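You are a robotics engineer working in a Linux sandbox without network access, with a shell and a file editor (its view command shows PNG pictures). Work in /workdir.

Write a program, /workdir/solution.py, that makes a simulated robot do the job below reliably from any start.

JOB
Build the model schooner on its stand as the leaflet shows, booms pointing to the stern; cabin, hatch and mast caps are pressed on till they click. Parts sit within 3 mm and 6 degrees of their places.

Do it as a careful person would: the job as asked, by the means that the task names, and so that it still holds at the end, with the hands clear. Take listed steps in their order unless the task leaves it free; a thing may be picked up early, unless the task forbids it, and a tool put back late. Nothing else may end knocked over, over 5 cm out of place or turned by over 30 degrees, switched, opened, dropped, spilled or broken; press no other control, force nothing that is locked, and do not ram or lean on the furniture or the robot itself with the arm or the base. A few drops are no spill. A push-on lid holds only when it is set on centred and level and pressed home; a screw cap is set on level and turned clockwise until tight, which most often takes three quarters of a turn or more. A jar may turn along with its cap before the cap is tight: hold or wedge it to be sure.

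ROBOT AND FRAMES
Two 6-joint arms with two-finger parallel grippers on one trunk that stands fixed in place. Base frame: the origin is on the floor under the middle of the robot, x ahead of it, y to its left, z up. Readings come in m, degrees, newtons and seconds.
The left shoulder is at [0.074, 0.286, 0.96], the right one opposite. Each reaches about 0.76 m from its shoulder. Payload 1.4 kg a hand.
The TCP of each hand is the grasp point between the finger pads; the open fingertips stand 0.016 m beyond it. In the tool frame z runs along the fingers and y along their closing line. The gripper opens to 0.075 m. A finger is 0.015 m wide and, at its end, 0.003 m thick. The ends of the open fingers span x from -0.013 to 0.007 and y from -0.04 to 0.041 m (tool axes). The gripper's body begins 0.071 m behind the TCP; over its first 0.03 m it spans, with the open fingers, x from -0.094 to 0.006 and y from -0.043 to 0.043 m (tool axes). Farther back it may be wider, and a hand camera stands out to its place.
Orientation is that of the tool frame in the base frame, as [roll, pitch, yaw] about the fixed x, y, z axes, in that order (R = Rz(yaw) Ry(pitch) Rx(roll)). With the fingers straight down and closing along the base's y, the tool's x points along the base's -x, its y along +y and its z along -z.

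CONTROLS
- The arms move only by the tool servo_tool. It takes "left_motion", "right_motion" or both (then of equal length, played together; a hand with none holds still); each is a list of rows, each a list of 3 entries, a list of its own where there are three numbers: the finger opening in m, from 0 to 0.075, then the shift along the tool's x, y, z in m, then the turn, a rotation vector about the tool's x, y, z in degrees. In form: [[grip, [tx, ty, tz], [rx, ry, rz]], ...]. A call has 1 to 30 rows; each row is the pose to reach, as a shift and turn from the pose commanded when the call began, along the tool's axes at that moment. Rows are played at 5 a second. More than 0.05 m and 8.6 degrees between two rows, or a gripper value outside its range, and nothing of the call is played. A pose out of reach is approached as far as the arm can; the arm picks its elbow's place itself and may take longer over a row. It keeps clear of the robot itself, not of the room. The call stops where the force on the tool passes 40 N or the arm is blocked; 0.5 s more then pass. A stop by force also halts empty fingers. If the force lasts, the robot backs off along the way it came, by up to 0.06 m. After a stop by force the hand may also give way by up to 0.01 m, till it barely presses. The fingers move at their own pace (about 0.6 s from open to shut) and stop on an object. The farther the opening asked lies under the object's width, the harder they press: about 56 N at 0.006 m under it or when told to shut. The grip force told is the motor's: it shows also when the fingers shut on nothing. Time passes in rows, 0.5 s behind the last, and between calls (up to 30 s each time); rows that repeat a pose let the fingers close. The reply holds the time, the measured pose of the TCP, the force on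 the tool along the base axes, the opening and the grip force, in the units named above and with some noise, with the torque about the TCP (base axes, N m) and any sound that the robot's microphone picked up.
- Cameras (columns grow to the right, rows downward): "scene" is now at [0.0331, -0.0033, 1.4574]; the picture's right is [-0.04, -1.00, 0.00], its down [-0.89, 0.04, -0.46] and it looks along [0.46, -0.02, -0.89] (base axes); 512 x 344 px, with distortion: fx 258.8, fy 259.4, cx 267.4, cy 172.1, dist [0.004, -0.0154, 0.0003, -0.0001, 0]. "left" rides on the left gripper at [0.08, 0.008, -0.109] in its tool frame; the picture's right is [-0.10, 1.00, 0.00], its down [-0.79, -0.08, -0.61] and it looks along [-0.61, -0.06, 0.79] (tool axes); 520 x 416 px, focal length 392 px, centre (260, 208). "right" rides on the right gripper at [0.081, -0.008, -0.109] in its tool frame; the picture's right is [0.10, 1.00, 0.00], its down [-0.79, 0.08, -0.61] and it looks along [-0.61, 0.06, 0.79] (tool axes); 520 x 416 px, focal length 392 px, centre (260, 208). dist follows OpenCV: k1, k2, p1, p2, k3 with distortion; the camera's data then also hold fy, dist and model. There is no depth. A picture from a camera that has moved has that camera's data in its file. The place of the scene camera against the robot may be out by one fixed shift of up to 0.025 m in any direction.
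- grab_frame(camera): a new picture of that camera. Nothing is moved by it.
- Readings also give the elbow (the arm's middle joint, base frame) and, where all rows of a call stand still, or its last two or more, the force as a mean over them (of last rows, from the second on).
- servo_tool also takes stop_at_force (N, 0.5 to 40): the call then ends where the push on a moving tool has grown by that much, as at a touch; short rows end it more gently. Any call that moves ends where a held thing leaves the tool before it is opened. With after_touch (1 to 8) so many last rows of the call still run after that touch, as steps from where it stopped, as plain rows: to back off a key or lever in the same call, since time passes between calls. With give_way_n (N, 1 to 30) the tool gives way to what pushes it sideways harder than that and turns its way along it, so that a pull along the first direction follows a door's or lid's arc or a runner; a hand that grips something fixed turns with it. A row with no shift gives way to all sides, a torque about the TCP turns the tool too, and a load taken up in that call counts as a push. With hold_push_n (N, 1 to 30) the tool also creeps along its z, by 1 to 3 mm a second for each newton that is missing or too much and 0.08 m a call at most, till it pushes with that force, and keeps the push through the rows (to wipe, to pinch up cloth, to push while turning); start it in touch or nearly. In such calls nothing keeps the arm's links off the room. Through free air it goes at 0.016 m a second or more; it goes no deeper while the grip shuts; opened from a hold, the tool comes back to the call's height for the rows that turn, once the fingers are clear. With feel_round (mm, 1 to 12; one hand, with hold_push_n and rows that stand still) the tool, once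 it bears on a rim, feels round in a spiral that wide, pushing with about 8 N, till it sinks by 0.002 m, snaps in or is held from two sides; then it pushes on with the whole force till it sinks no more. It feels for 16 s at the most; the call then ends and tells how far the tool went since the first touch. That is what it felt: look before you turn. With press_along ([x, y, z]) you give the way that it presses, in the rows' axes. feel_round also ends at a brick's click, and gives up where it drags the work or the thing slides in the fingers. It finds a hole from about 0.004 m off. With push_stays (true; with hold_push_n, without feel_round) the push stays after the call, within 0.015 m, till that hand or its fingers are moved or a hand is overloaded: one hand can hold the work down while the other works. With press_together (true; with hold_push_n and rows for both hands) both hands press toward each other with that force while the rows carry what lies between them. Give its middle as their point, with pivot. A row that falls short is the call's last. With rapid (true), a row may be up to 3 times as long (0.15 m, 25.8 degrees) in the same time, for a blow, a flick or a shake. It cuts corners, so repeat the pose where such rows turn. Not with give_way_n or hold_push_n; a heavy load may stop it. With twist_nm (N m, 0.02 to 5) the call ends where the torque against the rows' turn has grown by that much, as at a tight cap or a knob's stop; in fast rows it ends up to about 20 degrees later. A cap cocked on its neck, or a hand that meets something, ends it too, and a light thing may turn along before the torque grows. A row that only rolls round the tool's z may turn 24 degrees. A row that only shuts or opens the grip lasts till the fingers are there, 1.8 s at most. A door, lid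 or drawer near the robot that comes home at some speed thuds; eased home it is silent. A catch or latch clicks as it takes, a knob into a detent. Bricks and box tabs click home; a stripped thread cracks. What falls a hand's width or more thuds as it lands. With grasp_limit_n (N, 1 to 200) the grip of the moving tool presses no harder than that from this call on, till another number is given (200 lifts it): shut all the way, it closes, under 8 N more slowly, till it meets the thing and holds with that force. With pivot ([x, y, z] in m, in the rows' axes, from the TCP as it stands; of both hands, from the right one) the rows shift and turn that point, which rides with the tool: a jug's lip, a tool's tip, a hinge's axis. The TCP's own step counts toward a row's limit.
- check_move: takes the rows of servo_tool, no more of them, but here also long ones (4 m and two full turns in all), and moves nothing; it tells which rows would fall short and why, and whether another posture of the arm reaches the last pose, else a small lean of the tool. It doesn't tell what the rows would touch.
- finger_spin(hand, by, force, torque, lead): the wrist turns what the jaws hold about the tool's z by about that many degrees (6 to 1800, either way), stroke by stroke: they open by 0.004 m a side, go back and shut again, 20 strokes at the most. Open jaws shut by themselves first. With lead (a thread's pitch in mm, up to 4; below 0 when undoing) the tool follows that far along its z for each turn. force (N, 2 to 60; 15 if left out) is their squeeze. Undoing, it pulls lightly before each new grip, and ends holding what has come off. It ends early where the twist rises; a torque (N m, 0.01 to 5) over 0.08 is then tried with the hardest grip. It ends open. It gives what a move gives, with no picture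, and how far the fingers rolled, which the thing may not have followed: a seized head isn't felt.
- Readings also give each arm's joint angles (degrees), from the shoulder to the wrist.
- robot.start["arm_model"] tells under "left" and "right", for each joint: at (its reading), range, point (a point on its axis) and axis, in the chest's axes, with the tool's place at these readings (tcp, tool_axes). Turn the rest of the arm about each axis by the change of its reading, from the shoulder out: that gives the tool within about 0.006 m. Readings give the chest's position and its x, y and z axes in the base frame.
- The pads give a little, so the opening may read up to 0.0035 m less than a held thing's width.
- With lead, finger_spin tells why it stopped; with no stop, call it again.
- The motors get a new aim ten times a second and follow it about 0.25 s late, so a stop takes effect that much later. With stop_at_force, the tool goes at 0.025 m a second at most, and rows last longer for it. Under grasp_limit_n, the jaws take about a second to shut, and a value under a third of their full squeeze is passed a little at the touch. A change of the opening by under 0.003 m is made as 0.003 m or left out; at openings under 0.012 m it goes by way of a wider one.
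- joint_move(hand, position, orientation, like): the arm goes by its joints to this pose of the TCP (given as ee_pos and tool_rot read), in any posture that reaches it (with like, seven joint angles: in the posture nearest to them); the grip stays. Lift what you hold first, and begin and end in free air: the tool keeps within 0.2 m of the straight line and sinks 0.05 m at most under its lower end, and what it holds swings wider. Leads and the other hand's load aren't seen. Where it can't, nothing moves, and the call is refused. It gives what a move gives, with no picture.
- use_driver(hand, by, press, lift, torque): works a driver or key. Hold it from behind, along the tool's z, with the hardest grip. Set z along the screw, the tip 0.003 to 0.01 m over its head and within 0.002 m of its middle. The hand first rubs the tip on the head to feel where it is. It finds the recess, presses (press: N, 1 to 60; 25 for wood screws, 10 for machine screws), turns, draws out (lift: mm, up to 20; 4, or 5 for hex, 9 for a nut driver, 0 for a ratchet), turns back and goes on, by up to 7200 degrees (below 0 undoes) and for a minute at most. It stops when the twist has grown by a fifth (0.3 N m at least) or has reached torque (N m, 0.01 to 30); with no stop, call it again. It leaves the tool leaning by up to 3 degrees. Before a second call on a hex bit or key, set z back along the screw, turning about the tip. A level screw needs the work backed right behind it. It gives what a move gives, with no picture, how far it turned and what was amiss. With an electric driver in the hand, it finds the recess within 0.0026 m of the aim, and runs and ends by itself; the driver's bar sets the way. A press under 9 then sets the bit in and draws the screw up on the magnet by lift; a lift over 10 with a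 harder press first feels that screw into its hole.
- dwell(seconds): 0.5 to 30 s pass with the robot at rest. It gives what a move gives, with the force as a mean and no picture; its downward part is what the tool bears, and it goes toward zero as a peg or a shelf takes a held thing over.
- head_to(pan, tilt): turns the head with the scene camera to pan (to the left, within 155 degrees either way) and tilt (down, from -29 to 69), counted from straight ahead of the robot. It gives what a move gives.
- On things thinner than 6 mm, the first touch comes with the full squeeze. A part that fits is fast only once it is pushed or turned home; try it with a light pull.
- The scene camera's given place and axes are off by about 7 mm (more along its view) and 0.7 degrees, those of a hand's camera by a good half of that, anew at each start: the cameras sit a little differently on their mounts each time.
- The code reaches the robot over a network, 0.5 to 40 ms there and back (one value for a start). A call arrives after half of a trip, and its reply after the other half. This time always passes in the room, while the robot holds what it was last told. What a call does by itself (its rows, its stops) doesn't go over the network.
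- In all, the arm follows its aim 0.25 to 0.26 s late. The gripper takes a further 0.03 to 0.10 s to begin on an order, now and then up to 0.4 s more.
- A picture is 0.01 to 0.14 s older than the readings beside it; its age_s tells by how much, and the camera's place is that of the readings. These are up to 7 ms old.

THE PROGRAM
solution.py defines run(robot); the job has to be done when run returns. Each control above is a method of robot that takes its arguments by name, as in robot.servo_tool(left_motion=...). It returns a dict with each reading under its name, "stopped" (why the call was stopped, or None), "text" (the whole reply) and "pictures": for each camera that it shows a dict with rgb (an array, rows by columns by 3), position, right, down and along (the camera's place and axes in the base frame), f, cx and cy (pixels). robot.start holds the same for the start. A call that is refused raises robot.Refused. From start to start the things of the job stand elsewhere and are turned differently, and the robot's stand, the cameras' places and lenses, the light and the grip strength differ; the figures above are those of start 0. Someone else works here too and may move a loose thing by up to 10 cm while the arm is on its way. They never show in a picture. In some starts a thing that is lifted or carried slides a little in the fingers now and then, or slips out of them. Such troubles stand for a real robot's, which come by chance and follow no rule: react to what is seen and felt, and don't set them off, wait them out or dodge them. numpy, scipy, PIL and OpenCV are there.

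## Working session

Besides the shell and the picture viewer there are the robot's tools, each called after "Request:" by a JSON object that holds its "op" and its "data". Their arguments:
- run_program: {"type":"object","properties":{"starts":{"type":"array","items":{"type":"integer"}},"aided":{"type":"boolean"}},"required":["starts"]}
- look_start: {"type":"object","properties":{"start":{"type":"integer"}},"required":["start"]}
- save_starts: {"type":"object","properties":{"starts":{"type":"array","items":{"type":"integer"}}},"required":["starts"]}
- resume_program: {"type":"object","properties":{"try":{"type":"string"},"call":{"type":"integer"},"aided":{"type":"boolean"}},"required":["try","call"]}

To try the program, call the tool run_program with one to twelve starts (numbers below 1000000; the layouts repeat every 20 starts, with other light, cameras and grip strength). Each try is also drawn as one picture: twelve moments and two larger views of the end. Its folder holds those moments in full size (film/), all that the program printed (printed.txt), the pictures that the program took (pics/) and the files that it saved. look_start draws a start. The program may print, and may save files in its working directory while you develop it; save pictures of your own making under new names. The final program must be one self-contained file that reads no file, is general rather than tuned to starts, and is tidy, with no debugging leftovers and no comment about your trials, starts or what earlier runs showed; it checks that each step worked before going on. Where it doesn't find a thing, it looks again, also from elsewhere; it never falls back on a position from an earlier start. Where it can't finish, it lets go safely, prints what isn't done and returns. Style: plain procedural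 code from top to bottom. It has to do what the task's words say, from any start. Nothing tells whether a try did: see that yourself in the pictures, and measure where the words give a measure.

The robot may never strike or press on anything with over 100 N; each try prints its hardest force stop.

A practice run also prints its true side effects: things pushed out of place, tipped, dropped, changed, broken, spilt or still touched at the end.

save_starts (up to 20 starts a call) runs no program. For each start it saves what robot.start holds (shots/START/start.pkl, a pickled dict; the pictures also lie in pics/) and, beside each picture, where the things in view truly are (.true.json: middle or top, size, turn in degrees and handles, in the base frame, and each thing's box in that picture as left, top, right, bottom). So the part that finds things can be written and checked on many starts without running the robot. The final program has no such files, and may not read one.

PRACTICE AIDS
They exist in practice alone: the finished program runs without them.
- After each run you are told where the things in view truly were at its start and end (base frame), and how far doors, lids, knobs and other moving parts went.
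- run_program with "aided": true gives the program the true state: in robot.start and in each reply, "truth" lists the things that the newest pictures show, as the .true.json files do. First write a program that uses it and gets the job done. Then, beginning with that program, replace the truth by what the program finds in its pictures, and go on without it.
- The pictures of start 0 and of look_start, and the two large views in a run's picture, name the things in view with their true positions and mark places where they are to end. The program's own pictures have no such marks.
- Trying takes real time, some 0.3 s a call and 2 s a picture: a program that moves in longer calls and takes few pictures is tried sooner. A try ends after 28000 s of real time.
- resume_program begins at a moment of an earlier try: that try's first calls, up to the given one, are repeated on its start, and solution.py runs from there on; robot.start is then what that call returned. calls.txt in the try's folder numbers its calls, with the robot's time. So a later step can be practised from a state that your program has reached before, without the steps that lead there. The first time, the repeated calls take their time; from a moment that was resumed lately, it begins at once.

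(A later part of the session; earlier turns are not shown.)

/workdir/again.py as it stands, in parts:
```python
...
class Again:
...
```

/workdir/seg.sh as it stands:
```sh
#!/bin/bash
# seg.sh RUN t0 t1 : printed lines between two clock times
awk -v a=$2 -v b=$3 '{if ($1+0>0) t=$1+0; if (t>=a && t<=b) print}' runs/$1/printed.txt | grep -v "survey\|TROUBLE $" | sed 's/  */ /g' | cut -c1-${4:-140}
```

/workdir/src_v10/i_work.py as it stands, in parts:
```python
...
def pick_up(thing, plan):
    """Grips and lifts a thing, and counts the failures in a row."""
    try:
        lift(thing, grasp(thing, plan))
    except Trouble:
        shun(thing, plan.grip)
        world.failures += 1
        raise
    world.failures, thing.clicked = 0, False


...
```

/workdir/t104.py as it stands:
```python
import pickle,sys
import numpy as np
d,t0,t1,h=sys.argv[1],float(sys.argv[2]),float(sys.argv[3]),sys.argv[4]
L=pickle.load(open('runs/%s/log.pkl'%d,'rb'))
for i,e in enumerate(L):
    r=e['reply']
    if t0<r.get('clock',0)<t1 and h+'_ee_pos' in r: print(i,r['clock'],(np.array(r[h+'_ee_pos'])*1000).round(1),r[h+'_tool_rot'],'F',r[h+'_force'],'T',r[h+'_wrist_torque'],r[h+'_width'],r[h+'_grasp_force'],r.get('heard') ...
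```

View /workdir/v/a.png

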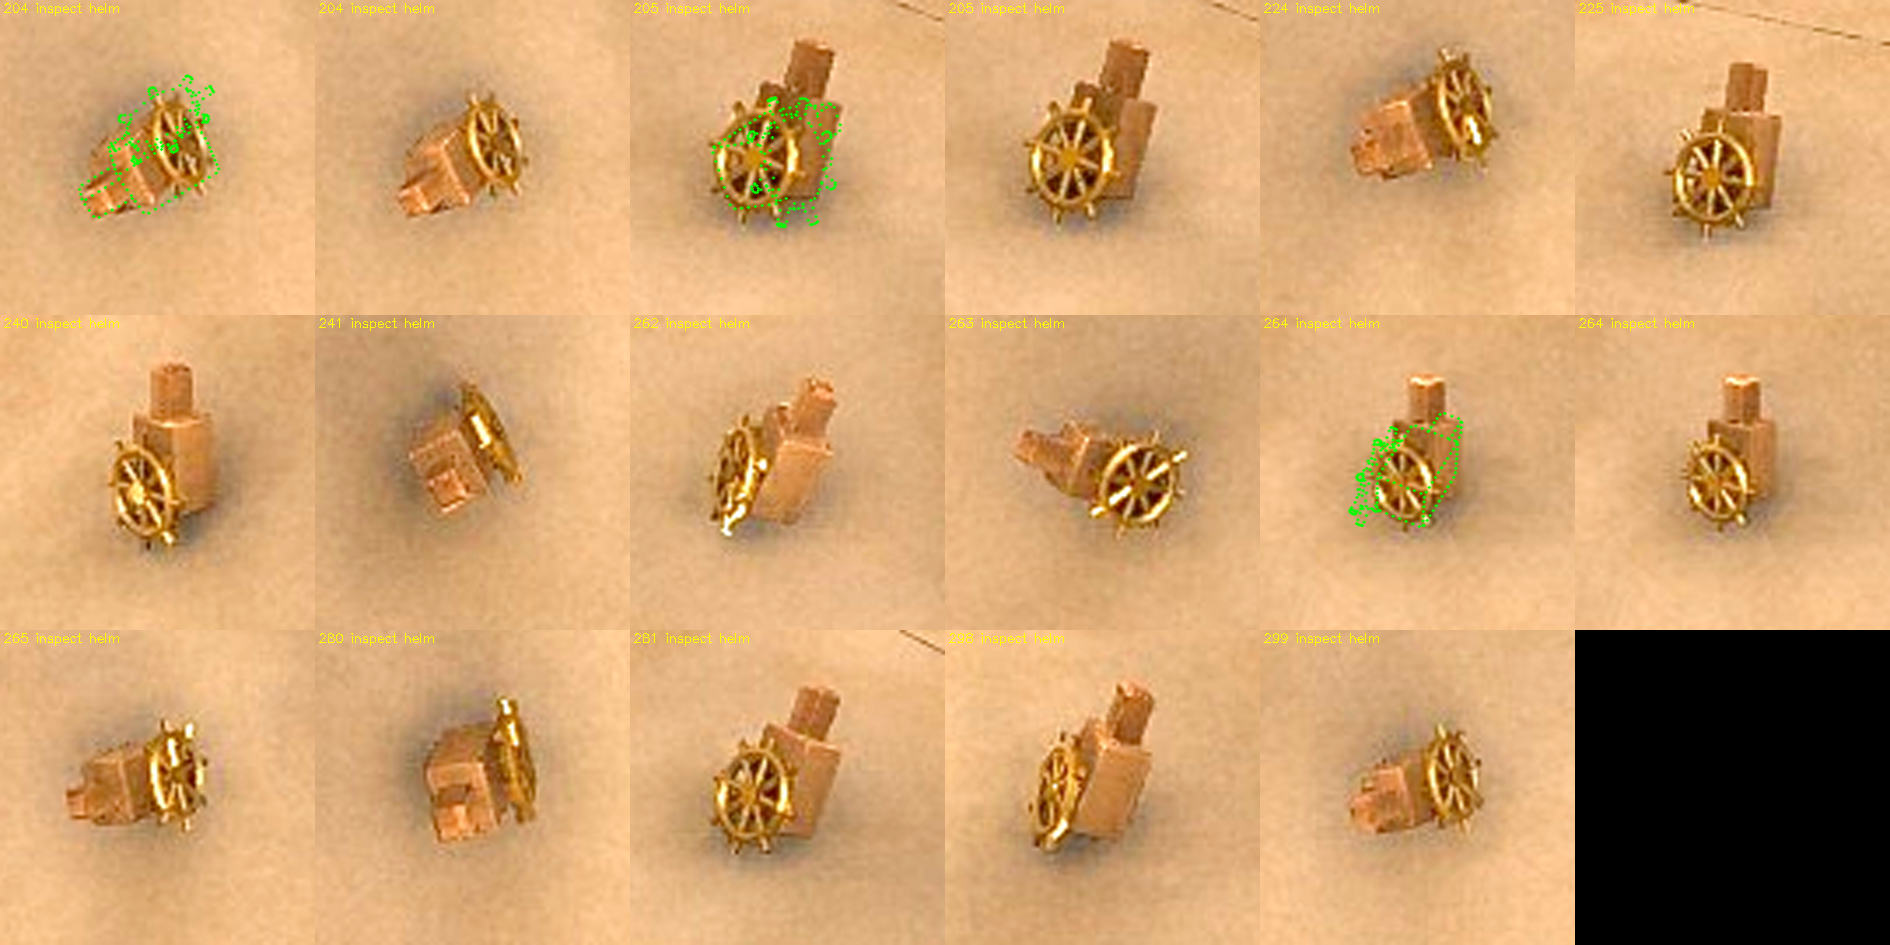

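```bash
cd /workdir && export OMP_NUM_THREADS=1 OPENBLAS_NUM_THREADS=1; for r in $(ls runs | grep 025_ | grep -v "287\|296"); do echo "== $r"; awk '{if ($1+0>0) t=$1+0; if ($0 ~ /^Trouble|thud|hard way|no way|CRASH/) print t, $0}' runs/$r/printed.txt | sed 's/  */ /g; s/Trouble: //' | cut -c1-110 | tr '\n' ';'; echo; done; grep -h "hard way" runs/02[045]_*/printed.txt | wc -l;  grep -B8 -A4 "was stopped" runs/025_start291/printed.txt | sed 's/  */ /g' | cut -c1-150
```

```text
== 025_start281
645 there is no way to move the white plank;668 there is no way to move the white plank;924 924 hard way 0.005 42;1561 the fingers missed the cask;2152 the main cap doesn't sit as it should;2321 the large gaff isn't where it was;2360 the right arm didn't get where it was sent;
== 025_start282
892 892 heard thud;892 the right arm was stopped: stopped in row 9 (right hand): the held thing left the tool; the commanded pose;1098 there is no way to move the helm;1189 there is no way to move the helm;1225 there is no way to move the helm;1424 the helm doesn't sit as it should;1549 the right arm was stopped: stopped in row 6 (right hand): the held thing left the tool; the commanded pos;1760 the cask has slipped out of the fingers;
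== 025_start283
532 there is no way to move the white plank;1047 1047 hard way 0.005 105;1382 no room for the fingers at the cask;
== 025_start284
592 there is no way to move the white plank;1106 there is no way to move the helm;1174 there is no way to move the helm;1226 there is no way to move the jib;1264 there is no way to move the helm;1332 the left arm was stopped: stopped in row 19 (left hand): the held thing left the tool; the commanded pose;1468 the fingers missed the helm;1537 there is no way to move the helm;1593 no room for the fingers at the helm;1741 the helm hasn't got to its place;
== 025_start286
876 there is no way to move the white plank;902 there is no way to move the white plank;1394 the helm doesn't sit as it should;1579 no room for the fingers at the cask;
== 025_start291
281 the right arm didn't get where it was sent;501 501 hard way 0.005 1;1146 the left arm was stopped: stopped in row 1 (left hand): the force on the tool passed its limit at 56 N (t;1344 there is no way to move the bowsprit;1920 the small gaff doesn't sit as it should;
== 025_start295
614 there is no way to move the white plank;1534 the fingers missed the mast;1557 the fingers missed the mast;1868 there is no way to move the large gaff;
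== 025_start297
545 there is no way to move the white plank;597 there is no way to move the white plank;616 there is no way to move the white plank;1277 the helm doesn't go in as it is held;
== 025_start299

22
1127 #197 check hatch 0.57/0.92/92 s15 deck 0.79/1.11/127 s1 n9 bad keel
1127 #198 check hatch 0.57/0.92/76 s9 deck 0.79/1.08/182 s1 n8
1127 seat hatch [ 0.2 0.2 0.9 -0.1 -0.2 0.5]
1127 FITTED hatch
1127 helm left legs 2 value 13.5 width 25.0 tilt 9 to [258.1 497. 748.6]
1140 #199 hover helm 0.48/0.76/70 s2 n3 bad keel
1142 #200 hover helm 0.43/0.71/70 s2 n2
1146 grip miss [ 0. -0.8 -0. ]
Trouble: the left arm was stopped: stopped in row 1 (left hand): the force on the tool passed its limit at 56 N (the readings are from after the stop)
1147 TROUBLE 
1147 helm left legs 3 value 17.9 width 25.0 tilt 1 to [475.8 419.3 748.6]
1158 slipped helm None 0.5 0.79 [ 4.1 -3.5 -0. 0. 0.1 -7. ]
1158 #201 hover helm 0.50/0.79/74 s2 n1
```

```bash
cd /workdir && export OMP_NUM_THREADS=1 OPENBLAS_NUM_THREADS=1; ./seg.sh 025_start291 1147 1290 | head -50;  python t104.py 025_start291 1143 1150 left | cut -c1-220; grep -h "helm .* legs" runs/02[045]_*/printed.txt | sed 's/  */ /g' | grep -o "width [0-9.]*" | sort | uniq -c; grep -B6 "was stopped.*force" runs/020_start251/printed.txt | sed 's/  */ /g' | cut -c1-130; sed -n 1,135p src/h_plan.py
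```

```text
1147 helm left legs 3 value 17.9 width 25.0 tilt 1 to [475.8 419.3 748.6]
1158 slipped helm None 0.5 0.79 [ 4.1 -3.5 -0. 0. 0.1 -7. ]
1158 #201 hover helm 0.50/0.79/74 s2 n1
1160 #202 hover helm 0.52/0.78/74 s1 n2
1164 grip miss [-0.4 -0.5 -0.2]
1165 width 24.8 of 25.0 moved [-2. 0.6 0. ]
1167 #203 lifted helm 0.53/0.77/63 s1 n1
1174 #204 over helm 0.52/0.73/63 s1 n2
1178 put [-0.1 -0.1 -0.7 -0. 0.1 -0.1]
1184 #205 put down helm 0.48/0.75/74 s1 n2
1184 helm left legs 2 value 10.2 width 10.8 tilt 10 to [365.7 452.5 748.6]
1189 #206 hover helm 0.55/0.84/67 s2 n1
1191 #207 hover helm 0.52/0.81/67 s2 n1
1195 grip miss [1.5 0.2 3.8]
1197 grip miss [ 0.8 0.2 -0.9]
1198 width 10.9 of 10.8 moved [ 0.2 -0.1 1.3]
1200 #208 lifted helm 0.54/0.80/38 s5 n1
1204 #209 over helm 0.47/0.72/40 s2 n1
1208 put [-0.4 -0.1 -0.1 -0.4 -0.4 0. ]
1214 #210 put down helm 0.52/0.80/68 s1 n1
1214 helm left legs 1 value 6.3 width 10.8 tilt 42 to [452.6 319.4 837.8]
1216 #211 hover helm 0.47/0.72/68 s2 n1
1219 #212 hover helm 0.43/0.66/69 s1 n1
1222 grip miss [ 3.4 -5.1 -5.3]
1225 grip miss [ 2.4 -3.4 -4.5]
1227 grip miss [ 1.1 -4.3 -4.2]
1228 width 10.7 of 10.8 moved [0.1 4.1 4.2]
1230 #213 lifted helm 0.52/0.73/43 s11 n1
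1236 #214 over helm 0.56/0.77/39 s1 deck 0.58/0.71/15 s0 n3
1246 slipped stand None 0.84 0.9 [ 0.5 -0.2 0. -0. 0. 0. ]
1246 #215 right helm 0.36/0.48/30 s3 deck 0.48/0.74/38 s2 n8
1246 seen [-0.4 -0.2 8.7]
1250 run in 1.4 4.7
1252 run in 0.2 6.2
1252 slipped helm None 0.47 0.62 [ 0.3 0.1 0.9 -0.1 -2.2 0.1]
1252 #216 right helm 0.50/0.62/16 s1 deck 0.50/0.75/38 s1 n8
1252 #217 left helm 0.71/0.82/22 s2 deck 0.61/0.77/17 s0 n3
1252 seen [-1.4 0.9 5.5]
1256 run in 0.6 4.8
1258 run in 0.5 7.0
1258 #218 right helm 0.55/0.67/12 s0 deck 0.47/0.71/38 s1 n8
1258 #219 left helm 0.62/0.81/33 s0 deck 0.59/0.73/18 s0 n3
1258 seen [-0.2 0.1 7.6]
1262 peck 0 0 [ 0.4 -1.5 -0.8]
1264 peck 0 2.5 [ 0.6 -1.2 -1.5]
1264 #220 right helm unseen deck 0.43/0.71/40 s6 n7
1264 #221 left helm 0.64/0.59/11 s0 deck 0.48/0.63/23 s6 n4
1264 seen [ 0.1 -1.5 -0.2]
1269 run in 0.7 6.3
1271 run in 0.3 7.0
550 1144.7 [280.9 254.2 768.5] [179.7, 9.3, 96.2] F [0.3, 0.5, 1.6] T [0.03, 0.0, -0.05] 0.0485 0.1 None
551 1146.2 [281.2 253.5 759.3] [179.4, 9.1, 96.1] F [0.4, 1.1, 1.2] T [0.01, 0.0, -0.04] 0.0485 0.1 None
552 1147.0 [284.5 254.9 761.2] [178.7, 8.7, 96.0] F [-0.7, 0.2, -0.1] T [0.01, -0.02, 0.05] 0.0253 50.3 None
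553 1148.7 [283.9 255.4 760.4] [178.8, 8.4, 96.0] F [1.0, -0.5, 0.5] T [-0.01, -0.04, -0.02] 0.0253 50.7 None
     59 width 10.8
     29 width 14.0
      1 width 18.4
     13 width 20.8
      1 width 21.0
      1 width 21.5
      1 width 21.6
      1 width 21.8
      6 width 25.0
      1 width 27.1
      1 width 27.4
      1 width 33.3
 992 seat hatch [ 0.2 0.2 0.7 0.1 -0.1 -0.6]
 992 FITTED hatch
 992 helm left legs 2 value 13.4 width 10.8 tilt 11 to [539.4 361.5 748.6]
1003 #168 hover helm 0.44/0.70/67 s6 n2
1006 #169 hover helm 0.44/0.70/66 s2 n2
1010 grip miss [ 0.1 -0.1 0.1]
Trouble: the left arm was stopped: stopped in row 1 (left hand): the force on the tool passed its limit at 55 N (the readings are 
# ---------------------------------------------------------------- planning grips and the stations on a part's way

def plank_grips(name):
    """Planks are gripped across their top edges, best near the middle."""
    (_, (stern, length, beam), thickness, _, _) = PLANKS[name]
    return [(Y, beam * width, (stern + along * length, 0, thickness - 0.5), (span * length, 0, 0), cost)
            for along, span, width, cost in ((0.46, 0.13, 1, 0), (0.22, 0.06, 0.97, 1.5), (0.68, 0.05, 0.96, 1.5), (0.08, 0.06, 0.85, 3))]


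def sleeve_grips():
    """A gaff is gripped by its sleeve; where it lies flat, the fingertips only just get round that."""
    grips = [(turn(Z * angle * DEG) @ Y, 13.7, (0, 0, 42), (0, 0, 34), abs(angle) / 40) for angle in (0, -25, 25, -45, 45)]
    for side, flip in itertools.product((1, -1), repeat=2):
        axes = turn(Z * side * 71 * DEG)
        grips.append((axes @ Y * flip, 13.7, axes @ (3.5, 0, 42), (0, 0, 30), 6, sorted((20 * flip, 110 * flip))))
    return grips


# closing axis, width, middle and half sizes of the gripped patch, cost;
# for some also the range of the fingers' slant, and whether only the pads' slanting heels touch
GRIPS = {name: plank_grips(name) for name in PLANKS} | {
    "stand": [(turn(Z * angle * DEG) @ Y, 5.5, (0, 0, 65), (0, 0, 38), abs(angle) / 100) for angle in range(-75, 91, 15)],
    "cabin": [(Y, 33.5, (0, 0, 10), (10, 0, 7.8), 0), (X, 37.8, (0, 0, 10), (0, 10, 7.8), 0.1), (Z, 17.8, (0, 0, 8.9), (15, 14, 0), 0.3)],
    "hatch": [(Y, 31.3, (0, 0, 7), (9, 0, 5.8), 0), (X, 27.5, (0, 0, 7), (0, 9, 5.8), 0), (Z, 12.8, (0, 0, 6.4), (12, 13, 0), 0.3)],
    "bowsprit": [(Y, 10.1, (0, 0, 5), (12, 0, 5), 0), (Y, 9.5, (34, 0, 5), (18, 0, 5), 1), (Z, 9.9, (31, 0, 5), (24, 3, 0), 0.5),
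                 (X, 68, (22, 0, 5), (0, 3, 5), 1.5)]
    + [(X * flip, 68, (22, 1.6 * side, 6), (0, 1, 3), 2, sorted((-45 * side * flip, -64 * side * flip)))
       for side in (1, -1) for flip in (1, -1)],
    "cask": [(Y, 13.7, (0, 0, 8.5), (0, 0, 5), 0), (Z, 25.7, (0, 0, 3.85), (1.2, 1.2, 0), 4)],
    "helm": [(Y, 10.8, (0, 0, 8), (5.4, 0, 8), 0), (X, 14, (-1.6, 0, 9), (0, 5, 7), 0.6),
             (Y, 20.8, (-7.6, 0, 12.4), (1, 0, 0), 3), (Z, 25, (0, 0, 3.5), (1.6, 1.6, 0), 3)],
    "mast": [(Y, 7.5, (0, 0, 85), (0, 0, 40), 0)],
    "jib": [(Y, 10.8, (0, 0, 13), (5.4, 0, 12), 0), (X, 10.8, (0, 0, 12), (0, 5.4, 11), 0.2), (Y, 2.2, (-8, 0, 52), (20, 0, 18), 0.5)]
    + [(X * side, 10.8, (0, 4.2 * side, 18), (0, 1.2, 6), 1, (-56, -45), True) for side in (1, -1)],
    "small gaff": sleeve_grips(), "large gaff": sleeve_grips(),
    "cap": [(Y, 14.6, (0, 0, 6), (0, 0, 5.5), 0)],
}
GRIP_SETS = {}
FINGER_CORNERS = np.unique(FINGERS[1].corners, axis=0)
ROOMY, SLACK, HOVER, TRANSFER = 0.005, 0.008, 0.015, 3.0


def spins_of(name):
    """The turns about its own axis that leave a part looking the same."""
    count = 24 if name in ROUND else 2 if name in ("cabin", "hatch") else 1
    return np.array([frame(axes=turn(Z * 2 * np.pi * k / count)) for k in range(count)])


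def off_the_ground(name, tools, width, margins):
    """The shifts that keep these grips' fingertips over the ground when the part lies with that side up."""
    ups = np.array([rest[2] for rest in rests_of(name)])
    ups = ups[(tools[:, :3, 2] @ ups.T).argmin(1)]
    tips = box((-5, 7), (-width / 2 - 7, width / 2 + 7), (16,)) * MM @ tools[:, :3, :3].transpose(0, 2, 1) + tools[:, None, :3, 3]
    lacking = (SHAPES[name].corners @ ups.T).min(0) + margins - dots(tips, ups[:, None]).min(1)
    return ups * np.maximum(0, lacking)[:, None]


def grip_family(name, count, axis, width, middle, halves, slants=(), by_heel=False):
    """Tool poses that pinch this patch and keep clear of the rest of the part; a cost for doing either barely; where they touch."""
    shape, random = SHAPES[name], np.random.default_rng(2)
    patch = box(*(np.linspace(m - h, m + h, min(int(1.4 * h), 30) + 1) for m, h in zip(middle, halves))) * MM
    along = Rotation.from_rotvec(np.outer(random.uniform(*slants or (0, 360), count) * DEG, axis)).apply(X if axis[2] else -Z)
    across = np.outer(random.choice((1,) if slants else (-1, 1), count), axis)
    poses = np.tile(np.eye(4), (count, 1, 1))
    poses[:, :3, :3] = np.stack([np.cross(across, along), across, along], -1)
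    depths = 0.5 + 13 * random.random(count) ** 1.5
    on_pad = np.column_stack([random.uniform(*(-4 - depths, -4) if by_heel else (-5, 6), count), 0 * depths, 16 - depths]) * MM
    poses[:, :3, 3] = random.choice(patch, count) - (poses[:, :3, :3] @ on_pad[..., None])[..., 0]
    poses[::2, :3, 3] += off_the_ground(name, poses, width, random.uniform(2, 3.5, count) * MM)[::2]
    x, _, z = np.moveaxis((patch - poses[:, None, :3, 3]) @ poses[:, :3, :3], -1, 0) / MM
    touch = np.clip([(16 - z) / 4, (z + 11) / 4, (7 - x) / 2, (x + 5 + 0.3 * (16 - z)) / 2], 0, 1).prod(0) + 1e-9
    points = (np.vstack([shape.cloud[::2], shape.corners[::3]]) - poses[:, None, :3, 3]) @ poses[:, :3, :3]
    free = np.array([clearance(PALM, each).min() > 4 * MM for each in points])
    points[..., 1] = abs(points[..., 1]) - (width + 3) * MM / 2
    rooms = np.array([clearance(FINGERS[1], each[each[:, 1] > -MM] * (1, 0, 1) + Y * 2 * MM).min(initial=0.004) for each in points])
    shares = touch.sum(1) / np.percentile(touch.sum(1), 80)
    keep, costs = free & (rooms > 1.5 * MM) & (shares > 0.15), 3 * np.maximum(0, 1 - shares) ** 2 + 5 * (1 - rooms / 0.004) ** 2
    return poses[keep], costs[keep], (touch @ patch / touch.sum(1, keepdims=True))[keep]


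def grips_of(name):
    """Many poses of the tool on a part, each with its width, the lines that the pads align, and a cost."""
    if name not in GRIP_SETS:
        shape, rows = SHAPES[name], []
        for axis, width, middle, halves, cost, *slants in GRIPS[name]:
            count = int((2000 if name in ROUND else 4000 if slants else 7000) / len(GRIPS[name]) ** 0.5)
            for pose, more, contact in zip(*grip_family(name, count, axis, width, middle, halves, *slants)):
                off_centre = norm(np.cross(contact - shape.centre * (name in PLANKS, 0, 1), axis))
                rows.append((pose, width * MM, np.array(halves) > 0, cost + more + off_centre / 0.08))
        GRIP_SETS[name] = Record(**dict(zip(("poses", "widths", "lines", "costs"), map(np.array, zip(*rows)))))
    return GRIP_SETS[name]


def station(local, parent=None, depth=0.0, cost=0.0, final=False, rest=None):
    """A place for a part: on a flat top, or that deep in or on something. From some it comes to rest at another station."""
    return Record(local=local, parent=parent, depth=depth, cost=cost, final=final, rest=rest)


def strain(arm, tools):
    """A cost for coming near the joints' limits or near the end of the arm's reach."""
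    q = joints_for(arm.parent.local, tools)
    spare, stretch = leeway(arm, q), np.maximum(0, 1 - (q[..., 2] - LOWEST[2]) / (45 * DEG))
    costs = np.maximum(0, 1 - spare / (20 * DEG)) ** 2 + np.maximum(0, 1 - spare / (7 * DEG)) ** 2
    return np.where(spare.min(-1) > DEG, costs.sum(-1) + 1.5 * stretch ** 2, np.inf)


def yielding(arm, tools):
    """How far the wrist's joints, all together, give way to each newton that the fingertips press down with."""
    q = joints_for(arm.parent.local, tools)
    tips, pitch = tools[..., :3, 3] + tools[..., :3, 2] * 0.012, q[..., 1:4].sum(-1)
    root = (tools @ inverse(FLANGE))[..., :3, 3]
    ahead = np.stack([np.cos(q[..., 0]), np.sin(q[..., 0]), 0 * pitch], -1)
    out, aside = dots(tips - root, ahead), np.cross(ahead, tips - root)[..., 2]
    return np.hypot(out + WRIST * np.cos(pitch), aside) / STIFFNESS[3]


def rough_costs(arm, tools, widths, depth, obstacles, least):
    """The cost of each tool pose from the arm's reach and from how near the hand's corners come to things."""
    costs = strain(arm, tools)
    index = np.flatnonzero(np.isfinite(costs))
    costs[index] = np.maximum(costs[index], strain(arm, frame(Z * (depth + HOVER if depth else 0.004)) @ tools[index]))
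    finger = FINGER_CORNERS + Y * (widths[index, None, None] + SLACK) / 2
    body = np.tile(np.vstack([PALM.corners, CAMERA_STALK[arm.name].corners]), (len(index), 1, 1))
    points = np.hstack([finger, finger * (1, -1, 1), body]) @ tools[index, :3, :3].transpose(0, 2, 1) + tools[index, None, :3, 3]
    room, (x, y, z) = points[..., 2] - TABLE, np.moveaxis(points, 2, 0).copy()
    for (shape, pose), low, high in zip(obstacles.bodies, obstacles.low - ROOMY, obstacles.high + ROOMY):
        if len(index) and (np.maximum(low - tools[0, :3, 3], tools[0, :3, 3] - high) < 0.2).all():
            near = (x > low[0]) & (x < high[0]) & (y > low[1]) & (y < high[1]) & (z > low[2]) & (z < high[2])
            if near.any():
                near &= room.min(1, keepdims=True) > least
                room[near] = np.minimum(room[near], clearance(shape, carry(inverse(pose), points[near])))
    tips, rest = room[:, :2 * len(FINGER_CORNERS)].min(1), room[:, 2 * len(FINGER_CORNERS):].min(1)
    cramps = 2.5 * np.maximum(0, 1 - tips / 0.005) ** 2 + np.maximum(0, 1 - rest / 0.02) ** 2
    costs[index] += np.where((tips > 1.6 * least) & (rest > 3 * least), 0.3 * (1 + tools[index, 2, 2]) + cramps, np.inf)
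    return costs
```

```bash
cd /workdir && export OMP_NUM_THREADS=1 OPENBLAS_NUM_THREADS=1; cat st.py | head -40; grep -n "def say" -A22 devlog.py | head -60 | cut -c1-220; grep -h -B3 "hard way" runs/02[045]_*/printed.txt | sed 's/  */ /g' | cut -c1-70 | awk '/^--/{print "";next}{printf "%s | ",$0}' | cut -c1-260
```

```text
"""load a saved world: from st import *; W('016_start166','keel')"""
import pickle,glob,time,sys,numpy as np
np.set_printoptions(precision=1,suppress=True,linewidth=200)
exec(compile(''.join(open(f).read() for f in sorted(glob.glob('/workdir/src/*.py'))),'all','exec'),globals())
def log(*a): print(*a)
class _U(pickle.Unpickler):
    def persistent_load(s,k): return Record if k=='Record' else None if k=='robot' else PLATFORM if k=='PLATFORM' else SHAPES[k]
def W(run,seat=None):
    f=run if seat is None else sorted(glob.glob('/workdir/runs/%s/state_%s_*.pkl'%(run,seat)))[0]
    vars(world).clear();vars(world).update(dict(sought=[])|_U(open(f,'rb')).load())
    for t in world.things: vars(t).setdefault('upset',False)
def rpy(P): return np.r_[P[:3,3]*1000,Rotation.from_matrix(P[:3,:3]).as_euler('xyz',degrees=True)]
15:def say(what, thing, view, *more):
16-    out = []
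17-    for t in dict.fromkeys(t for t in (thing, *more) if t):
18-        f = view.fits.get(t)
19-        out.append(t.name[:6] + (' %s%.2f/%.2f/%.0f s%.0f' % ('' if f.good else 'BAD ', f.support, f.score, f.count, f.surprise) if f else ' unseen'))
20-    bad = [t.name[:6] for t, f in view.fits.items() if not f.good and t is not thing]
21-    log('  #%d' % view.number, what, *out, 'n%d' % len(view.fits), *(['bad', *bad] if bad else []), *(_err(thing) if thing else []))
22-    _shot(what, thing, view, view.number)
23:def say_fits(name, pose, fits, views):
24-    log('  inspect', name, pose[:3, 3] * 1000, *['#%d' % v.number for v in views], *['%s %.2f/%.2f/%.0f' % (f.name, f.support, f.score, f.merit) for f in fits[:1] + [f for f in fits if norm(step_between(f.pose, fits[0
25-    for v in views: _shot('inspect ' + name, None, v, v.number, [(f.name, f.pose, True) for f in fits[:1]] or [(name, pose, True)])
26-def report_things():
27-    pool = list(world.robot.seen.values())
28-    out = [(t.name[:6], *_err(t, pool)[1:]) for t in world.things if t.name not in ('tray', 'leaflet') and t not in world.fitted.values()]
29-    log('THINGS missing', [n for n in SHAPES if is_missing(n)], 'off', *[o for o in out if len(o) < 2 or norm(o[1]) > 3.5])
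30-def dump_world(name):
31-    _pickle.dump(dict(things=[(t.name, pose_of(t), t.socket and (t.socket.local, t.socket.depth)) for t in world.things], fixtures={k: (s.corners, p) for k, (s, p) in world.fixtures.items()},
32-        arms={h: (a.parent.local, a.errors, a.camera.local) for h, a in world.arms.items()}, truth=list(getattr(world.robot, 'seen', {}).values())), open(name, 'wb'))
33-def report_seat(thing, place):
34-    t = _truth(thing)
35-    e = min((step_between(pose_of(place) @ s, pose_of(thing)) for s in spins_of(thing.name)), key=lambda s: norm(s[3:]))
36-    log('  seat', thing.name, e * (1000, 1000, 1000, 57, 57, 57), *(['true', (np.array(t['centre']) - carry(pose_of(place), thing.shape.centre)) * 1000, 'yaw', round(wrap(t['yaw'] * DEG - heading(pose_of(place)[:3, 0]
37-_make_view = make_view
38-def make_view(picture):
39-    v = _make_view(picture); v.rgb = picture['rgb']; v.number = getattr(world.robot, 'pics', 0) if hasattr(world, 'robot') else 0
40-    return v
41-_look, _seen = look, None
42-def look(*a):
43-    global _seen
44-    _seen = _look(*a)
45-    return _seen
 455 seat keel [-0.2 -0. 0. -0. -0.1 0. ] |  455 FITTED keel |  455 red plank left legs 1 value 5.6 width 42.9 tilt 7 to [487.8 21.9  |  455 hard way 0.005 18 | 
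1692 seat bowsprit [ 0.1 -0. 0.4 -0.1 -0.1 0.4] | 1692 FITTED bowsprit | 1692 cask right legs 1 value 3.8 width 13.7 tilt 19 to [501.5 -97.1 83 | 1692 hard way 0.005 18 | 
1884 seat mast [ 0.2 -0.3 0.1 0.2 -0.1 -0. ] | 1884 FITTED main mast | 1884 mast right legs 1 value 3.2 width 7.5 tilt 35 to [484.7 -75.2 837 | 1892 hard way 0.005 7 | 
1437 seat cask [-0. -0.2 0.1 1.2 0. 4.4] | 1437 FITTED port cask | 1437 cask right legs 1 value 3.5 width 13.7 tilt 19 to [451.8 -60.3 83 | 1437 hard way 0.005 21 | 
2294 grip miss [-0.5 -0.2 -0.7] | 2295 width 18.2 of 20.8 moved [0.2 0.4 0.4] | 2297 #406 lifted helm 0.49/0.64/42 s1 n2 | 2297 hard way 0.005 77 | 
 797 width 56.9 of 58.4 moved [ 0.3 0.6 -0.4] |  799 #129 lifted blue p 0.66/0.95/102 s0 n3 |  803 #130 over blue p 0.62/0.90/103 s1 stand unseen n9 |  806 hard way 0.005 7 |  812 #131 right blue p 0.71/0.89/91 s3 stand 0.79/0.86/44 s2 n7 |  812 seen [-1.8 -0.
1634 #295 over mast 0.61/0.95/57 s8 deck 0.74/1.01/125 s7 n11 | 1644 #296 left mast 0.64/0.91/71 s2 deck 0.69/0.92/102 s4 n21 | 1644 seen [1.3 0.3 8.3] | 1644 hard way 0.005 113 | 
Trouble: the left arm didn't get where it was sent | 1661 TROUBLE  | 1661 mast right legs 1 value 3.1 width 7.5 tilt 19 to [416.7 -16. 837. | 1662 hard way 0.005 39 | 
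2932 grip miss [ 1. 0.2 -0.3] | 2934 width 30.7 of 33.3 moved [-1.9 -0.5 -1.2] | 2935 helm left legs 1 value 4.7 width 33.3 tilt 31 to [285.7 186. 747. | 2935 hard way 0.005 108 | 
1443 grip miss [-0.4 0.7 -0.6] | 1444 width 6.6 of 7.5 moved [-0.5 -0.1 -0.5] | 1447 #267 lifted mast 0.51/0.85/53 s14 n6 | 1447 hard way 0.005 4 | 
1709 seat cask [ 0.3 0. -0.1 -0. 0.3 0. ] | 1709 FITTED starboard cask | 1709 mast right legs 1 value 3.2 width 7.5 tilt 35 to [438.6 -3.2 837. | 1716 hard way 0.005 1 | 
2000 width 12.6 of 13.7 moved [-1.1 0.5 0.1] | 2002 #335 lifted small 0.55/0.70/101 s2 n3 | 2008 #336 over small 0.55/0.71/101 s1 tray 0.64/0.99/90 s3 n4 | 2011 hard way 0.005 27 | 
3018 width 13.3 of 14.6 moved [-0.6 0.5 -1.4] | 3019 #505 lifted cap 0.80/0.93/28 s1 n2 | 3025 #506 over cap 0.75/0.91/28 s1 mast 0.64/0.72/29 s0 n12 | 3028 hard way 0.005 252 | 3041 #507 left cap 0.47/0.56/55 s5 mast 0.88/1.07/24 s0 n7 | 3041 seen [2.2 0.1 7.
 750 seat yellow plank [-0. -0.1 0. -0. 0.1 0. ] |  750 FITTED yellow plank |  750 blue plank left legs 1 value 4.7 width 58.4 tilt 26 to [486.7 -24 |  750 hard way 0.005 55 | 
1550 #263 lifted cask unseen n3 | 1555 slipped stand None 0.23 0.89 [-6.3 -4.8 -0.1 -0. 0.1 0.5] | 1555 #264 over cask 0.60/0.69/27 s6 deck 0.47/0.69/77 s23 n7 bad tray | 1558 hard way 0.005 61 | 
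1701 grip miss [-3. 1.6 -3.8] | 1702 width 10.6 of 10.8 moved [2.8 0.3 3.9] | 1703 #273 lifted helm 0.45/0.67/41 s4 n4 bad white  | 1703 hard way 0.005 5 | 
 915 width 57.0 of 58.4 moved [ 0.8 0.4 -0.2] |  916 #146 lifted blue p 0.68/0.98/79 s1 n2 |  921 #147 over blue p 0.68/0.95/79 s2 stand unseen n2 |  924 hard way 0.005 42 | 
1038 seen [-1.6 -0.3 -8.1] | 1041 down 0 [-0.6 -0.7 0.3] | 1047 helm left legs 1 value 3.9 width 14.0 tilt 29 to [430.1 233.9 837 | 1047 hard way 0.005 105 | 
 486 seen [-0.4 -0.4 -8.4] |  487 down 0 [ 0.5 0.1 -0.1] |  493 stand left legs 1 value 3.0 width 5.5 tilt 8 to [442.9 206.1 740. |  501 hard way 0.005 1 | 
 606 grip miss [ 1.3 -0.2 -0.1] |  607 width 54.8 of 56.2 moved [-1. 0.7 -0.4] |  609 #98 lifted yellow 0.67/0.91/63 s0 n2 |  609 hard way 0.005 0 | 
```

```bash
cd /workdir && head -50 again.py | cut -c1-240; echo ----; head -30 upto.py | cut -c1-200; echo ----; sed -n 46,120p devlog.py | cut -c1-220; cat build.sh
```

```text
"""again.py RUNDIR [program] : replays a try's replies and pictures into a program (exact if the program is the same)"""
import sys,pickle,json,glob,os,numpy as np,cv2
class Again:
    class Refused(Exception):pass
    def __init__(s,d):
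        s.L=pickle.load(open(d+'/log.pkl','rb'));s.start=s.L[0]['reply'];s.k=0
        s.P=sorted((f for f in glob.glob(d+'/pics/*.png') if not os.path.basename(f).startswith('000')),key=lambda f:int(os.path.basename(f).split('_')[0]));s.p=0;s.off=0
    def __getattr__(s,name):
        def call(**kw):
            s.k+=1
            if s.k>=len(s.L): raise KeyboardInterrupt
            l=s.L[s.k]
            if l['call']!=name: print('DIVERGED',s.k,name,l['call']);raise KeyboardInterrupt
            r=dict(l['reply'])
            if name=='grab_frame':
                while kw['camera'] not in s.P[s.p]: s.p+=1
                f=s.P[s.p];s.p+=1;j=json.load(open(f[:-3]+'json'));j['rgb']=cv2.imread(f)[...,::-1].copy();r['pictures']={kw['camera']:j}
            return r
        return call
if __name__=='__main__':
    d=os.path.abspath('runs/'+sys.argv[1]);f=os.path.abspath(sys.argv[2]) if sys.argv[2:] else d+'/solution.py'
    g={};exec(compile(open(f).read(),f,'exec'),g);g['SAVE']=False;os.chdir('/tmp')
    import cProfile;cProfile.run('g["run"](Again(d))','/tmp/prof')
----
"""upto.py RUNDIR t1 t2 ..: replays and saves the world just before the first call after each sim time -> v/st_<start>_<t>.pkl"""
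import sys,os
from again import Again
d=os.path.abspath('runs/'+sys.argv[1]);f=d+'/solution.py';T=[float(x) for x in sys.argv[2:]]
g={};exec(compile(open(f).read(),f,'exec'),g);g['SAVE']=False;os.chdir('/tmp')
old=g['log']
def log(*a):
    old(*a)
    if g['world'].robot.clock>=T[0]:
        g['save_state']('/workdir/v/st_%s_%d.pkl'%(sys.argv[1][-3:],T.pop(0)))
        if not T: sys.stdout.flush();os._exit(0)
g['log']=log
g['run'](Again(d))
----
class _Log:
    def __init__(self, robot):
        self._robot, self.start, self.Refused, self.log = robot, robot.start, robot.Refused, []
        self.clock = 0; self.pics = 0; self.truth = []; self.shots = []; self.seen = {}; self.t0 = _time.time()
        self.log.append(dict(call='start', reply=robot.start))
    def __getattr__(self, name):
        def call(**kw):
            if LIMIT and self.clock > LIMIT: raise KeyboardInterrupt
            reply = getattr(self._robot, name)(**kw)
            self.clock = reply.get('clock', self.clock)
            if name == 'grab_frame':
                self.pics += 1; self.truth = reply.get('truth') or []
                for t in self.truth: self.seen[t['name'], tuple(np.round(np.array(t['centre'][:2]) / .03)) if TRUE.get(t['name']) in ROUND else 0] = t
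            small = {k: v for k, v in reply.items() if k != 'pictures'}
            self.log.append(dict(call=name, kw=kw, reply=small, pic=self.pics, command={h: a.command.copy() for h, a in getattr(world, 'arms', {}).items()}))
            return reply
        return call
SAVE = True
class _Pickler(_pickle.Pickler):
    def persistent_id(self, o):
        return 'Record' if o is Record else 'robot' if o is world.robot else 'PLATFORM' if o is PLATFORM else next((k for k, v in SHAPES.items() if v is o), None)
def save_state(name):
    try: _Pickler(open(name, 'wb')).dump(vars(world))
    except Exception as e: print('no state', e)
_persist = persist
def persist(step, *a):
    if step is fit_part and SAVE: save_state('state_%s_%d.pkl' % (a[0].replace(' ', '_'), len(world.robot.log) - 1))
    return _persist(step, *a)
_run = run
def run(robot):
    np.set_printoptions(precision=1, suppress=True, linewidth=200)
    lg = _Log(robot)
    try: _run(lg)
    except KeyboardInterrupt: print('LIMIT')
    except Exception: print('CRASH', _tb.format_exc()[-1500:])
    _pickle.dump(lg.log, open('log.pkl', 'wb')); _pickle.dump(lg.shots, open('shots.pkl', 'wb'))
    print('END clock', lg.clock, 'pics', lg.pics, 'calls', len(lg.log), 'real', round(_time.time() - lg.t0), 'cpu', round(_time.process_time()), 'fitted', len(world.fitted))
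    print('.' * 2000)
#!/bin/bash
# build.sh dev [sim-time limit] | build.sh final
cd /workdir
if [ "$1" = final ]; then cat src/*.py | grep -v '#D$' > solution.py
else (cat src/*.py devlog.py; echo "LIMIT = ${2:-0}") > solution.py; fi
python -m py_compile solution.py && wc -l solution.py
```

```bash
cd /workdir && export OMP_NUM_THREADS=1 OPENBLAS_NUM_THREADS=1; mkdir -p v/ways v/watch; cat > harvest.py <<'E'
"""harvest.py RUNDIR tmax: replays and saves the world at find_way and watch calls"""
import sys,os,pickle,io
from again import Again
d=os.path.abspath('runs/'+sys.argv[1]);f=d+'/solution.py';T=float(sys.argv[2]);tag=sys.argv[1][-3:]
g={};exec(compile(open(f).read(),f,'exec'),g);g['SAVE']=False;os.chdir('/tmp');w=g['world']
old=g['log'];S=dict(hard=False,n=0)
def log(*a):
    old(*a)
    if 'hard way' in str(a[0]) or 'no way' in str(a[0]): S['hard']=True
    if w.robot.clock>=T: sys.stdout.flush();os._exit(0)
g['log']=log
def dump(**more):
    b=io.BytesIO();g['_Pickler'](b).dump(vars(w)|more);return b.getvalue()
fw=g['find_way']
def find_way(arm,goal):
    S['hard']=False;S['n']+=1;b=dump(case=(arm,goal));r=fw(arm,goal)
    open('/workdir/v/ways/%s_%04d_%d%s.pkl'%(tag,w.robot.clock,S['n'],'_hard'*S['hard']),'wb').write(b)
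    return r
g['find_way']=find_way
wa=g['watch'];mv=g['make_view'];pics=[]
def make_view(p): pics.append(p);return mv(p)
g['make_view']=make_view
def watch(thing,eyes):
    place=sys._getframe(1).f_locals['place'];b=dump(case=(thing,eyes,place));pics.clear();n=w.robot.pics+1
    try: wa(thing,eyes)
    finally:
        open('/workdir/v/watch/%s_%03d.pkl'%(tag,n),'wb').write(b);pickle.dump(pics,open('/workdir/v/watch/%s_%03d.pics'%(tag,n),'wb'))
g['watch']=watch
g['run'](Again(d))
E
( (python harvest.py 025_start296 680 > /tmp/h296.txt 2>&1; python harvest.py 025_start283 1100 > /tmp/h283.txt 2>&1;  python harvest.py 025_start291 520 > /tmp/h291.txt 2>&1 ) & (python harvest.py 025_start287 1170 > /tmp/h287.txt 2>&1; python harvest.py 025_start281 2400 > /tmp/h281.txt 2>&1 ) & ) ; sleep 1; ./seg.sh 025_start281 2100 2400 | head -120
```

```text
2100 width 13.2 of 14.6 moved [-0.4 0.2 -0. ]
2101 #374 lifted cap 0.70/0.95/32 s0 n3
2108 #375 over cap 0.62/0.92/32 s1 mast 0.59/0.71/30 s2 n5
2114 #376 left cap 0.57/0.69/50 s2 mast 0.83/1.09/24 s0 n6
2114 seen [ 0.8 -0.4 6.1]
2116 slipped cap None 0.6 0.78 [-0.5 -0.2 1. 0.6 -0. -0.2]
2116 #377 left cap 0.53/0.78/46 s1 mast 0.91/1.17/26 s0 n6
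2116 seen [ 1.6 -0.9 5.7]
2119 run in 1.8 7.4
2121 run in 1.4 4.9
2121 #378 left cap 0.54/0.83/47 s1 mast 0.89/1.15/26 s0 n6
2121 #379 right cap 0.56/0.87/31 s1 mast 0.62/0.72/30 s1 n5
2121 seen [ 0. -0.9 4.7]
2125 peck 0 0 [-0.9 -2.9 -6.8]
2125 slipped large gaff None 0.46 0.98 [ 0. 0. -0. -1.2 0.9 -0.8]
2125 #380 left cap 0.65/0.77/18 s4 mast 0.80/0.91/15 s2 n6
2125 #381 right cap 0.44/0.77/30 s1 mast BAD 0.17/0.47/13 s0 n6 bad mast
2125 seen [-1. -2.9 -6.2]
2132 slipped small gaff None 0.53 0.87 [-0. -0. 0. 0.6 -0.1 1.4]
2132 #382 left cap BAD 0.35/0.29/17 s4 mast unseen n4 bad mast
2132 seen [-1.5 -1.8 -6.3]
2136 down 0 [ 1.6 -2.4 1.3]
2137 down 1 [ 3.2 -2. 0.2]
2139 press 7 [ 0.7 1. -2. ] [-0.2, -0.7, 7.5]
2140 press 11 [-0.8 -1.2 -4.3] [1.8, 0.4, 11.2]
2141 press 15 [-5. -2.6 -6.2] [0.8, 0.3, 13.7]
2143 heard snap
2143 press 19 [-0.4 -3.5 -8.9] [-1.3, -0.4, 17.7]
2152 #383 check cap 0.51/0.45/28 s11 mast unseen n4
2152 slipped small gaff None 0.98 1.08 [-0. -0. 0. -0.1 -1. -1.8]
2152 slipped cap None 0.49 0.79 [-0. 0.1 2.9 -0.1 -0.2 2.2]
2152 #384 check cap 0.50/0.79/44 s1 mast 0.53/0.52/11 s1 n6
2152 seat cap [ 0.4 0.2 3. -0.1 0.4 2.2]
Trouble: the main cap doesn't sit as it should
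2152 adjust cap right [3. 0.4]
2160 #385 hover cap 0.55/0.84/44 s3 n6
2162 #386 hover cap 0.59/0.88/44 s3 n6
2165 grip miss [2.4 0.9 4.4]
2168 grip miss [-1.2 0.1 -4.4]
2170 grip miss [1.4 0.1 3.1]
2171 width 13.8 of 14.6 moved [-1.2 0.2 -2.9]
2176 down 0 [-0.8 -0.2 0.5]
2177 down 1 [-1. -0. -0.8]
2184 #387 check cap 0.54/0.80/44 s8 mast unseen n5
2189 #388 check cap 0.64/0.91/49 s5 mast 0.84/0.87/12 s0 n6
2189 seat cap [ 0.1 -0. 0.5 0.1 0.1 -0. ]
2189 FITTED main cap
2189 cap right legs 1 value 4.8 width 14.6 tilt 28 to [503. -80.3 957.2]
2195 #389 hover cap 0.77/1.06/44 s0 n2
2197 #390 hover cap 0.80/1.09/44 s1 n2
2200 grip miss [-0.3 -0.3 0.7]
2201 width 13.5 of 14.6 moved [ 2.4 -0.7 0.5]
2203 #391 lifted cap 0.82/1.01/34 s1 n2
2210 slipped mast None 0.71 0.91 [-0.1 0. -0. -0.4 -0.5 -0. ]
2210 #392 over cap 0.69/0.93/34 s1 mast 0.69/0.91/28 s0 n11 bad blue p
2218 slipped cap None 0.67 0.81 [ 1.3 0.4 -0.5 0.5 -0.5 0.3]
2218 #393 left cap 0.62/0.81/52 s1 mast 0.92/0.96/24 s1 n7
2218 seen [-0.1 -0.5 6.3]
2220 #394 left cap 0.60/0.78/54 s1 mast 0.79/1.05/24 s0 n7
2220 seen [-0.1 -0.5 6.3]
2222 run in 1.3 5.6
2225 run in 0.6 6.0
2225 #395 left cap 0.58/0.75/53 s3 mast 0.79/1.04/24 s0 n7
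2225 #396 right cap 0.57/0.81/34 s8 mast 0.65/0.75/26 s1 n11
2225 seen [-0.3 -0.9 6.2]
2228 run in 1.1 6.2
2231 run in 1.2 4.7
2231 #397 left cap 0.55/0.72/53 s3 mast 0.72/0.94/24 s0 n7
2231 #398 right cap 0.57/0.82/35 s2 mast 0.79/0.97/21 s1 n11 bad blue p
2231 seen [0.2 1. 4.6]
2235 peck 0 0 [-0.9 0. -5.9]
2235 slipped small gaff None 0.88 0.99 [ 0. -0. 0. -0.4 -0.7 0.6]
2235 #399 left cap 0.54/0.72/40 s3 mast 0.27/0.46/14 s0 n7
2235 #400 right cap 0.52/0.77/34 s2 mast 0.59/0.72/12 s2 n11 bad blue p
2235 seen [-1.7 0. -5.7]
2242 #401 left cap 0.67/0.89/26 s1 mast 0.89/0.94/14 s1 n8
2242 seen [-0.5 1. -5.9]
2246 down 0 [-1.3 -0.3 1.1]
2247 down 1 [-3.9 0.5 0.3]
2249 press 7 [-0.8 -0.3 -1.2] [-0.6, 1.1, 7.7]
2250 press 11 [-2.7 -1.5 -3.3] [1.3, 0.2, 11.0]
2251 press 15 [-3.4 -2.9 -4.5] [0.1, -0.2, 13.6]
2253 press 19 [-5.4 -3.9 -6.5] [0.2, -0.2, 16.5]
2254 heard snap
2254 press 23 [-5.4 -4.7 -9.7] [-1.6, -0.9, 20.0]
2264 slipped mast None 0.43 0.77 [ 0. 0.1 0. -1.4 0.2 -0.1]
2264 slipped cap None 0.76 0.9 [-0.1 0. 0.8 0.4 -0.9 7.2]
2264 #402 check cap 0.66/0.90/43 s3 mast 0.59/0.63/19 s5 n8
2264 slipped small gaff None 0.82 0.98 [ 0. 0. 0. 0.2 -0.1 -1.4]
2264 #403 check cap 0.51/0.80/44 s1 mast unseen n10 bad blue p
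2264 seat cap [ 0.1 0.2 1.2 -0.6 -0.9 -4.3]
2264 FITTED fore cap
2272 #404 ship deck 0.80/1.09/127 s2 n21
2278 slipped mast None 0.78 0.86 [ 0.2 -0.2 0. 1.9 2.4 0. ]
2278 #405 ship deck 0.70/0.99/120 s3 n18
2281 slipped bowsprit None 1.0 1.09 [ 0. 0. -0. 0.9 0.7 0.8]
2281 #406 check bowspr 0.76/1.09/132 s2 deck 0.49/0.75/49 s1 n13 bad yellow white 
2291 slipped bowsprit None 0.96 1.03 [-0. 0. 0.1 1. 0.1 -0.2]
2291 #407 check bowspr 0.69/1.03/112 s3 deck 0.80/1.03/55 s1 n11 bad keel
2291 seat bowsprit [ 0.1 -0. 0.5 0.5 -3.1 3. ]
2300 #408 check large 0.59/0.90/213 s3 mast 0.86/1.09/29 s2 n13 bad yellow
2304 #409 check large 0.51/0.79/198 s4 mast 0.73/0.93/18 s0 n10 bad deck
2304 seat large gaff [ 0.1 -0.3 0.2 -0.9 -0.4 -6.9]
2304 UNFITTED large gaff
2304 adjust large gaff right [5.4 7. ]
2318 #410 hover large unseen n7
2321 #411 hover large unseen n7 bad jib
Trouble: the large gaff isn't where it was
2330 #412 confirm large 0.58/0.88/219 s3 n17
2330 adjust large gaff right [5.4 7. ]
2338 #413 hover large unseen n7 bad jib
2340 #414 hover large unseen n7 bad jib
2343 grip miss [-1.2 -0.6 -1.2]
2345 grip miss [ 0.4 -0.5 -0.1]
2347 width 12.5 of 13.7 moved [-0.4 1. -0.1]
2351 down 0 [0. 1.4 0.9]
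2352 down 1 [ 1.3 1.3 -0.9]
2360 slipped stand None 0.78 0.88 [ 1.9 3.1 -0. -0. -0. -0.1]
2360 #415 check large unseen mast unseen n6
Trouble: the right arm didn't get where it was sent
```

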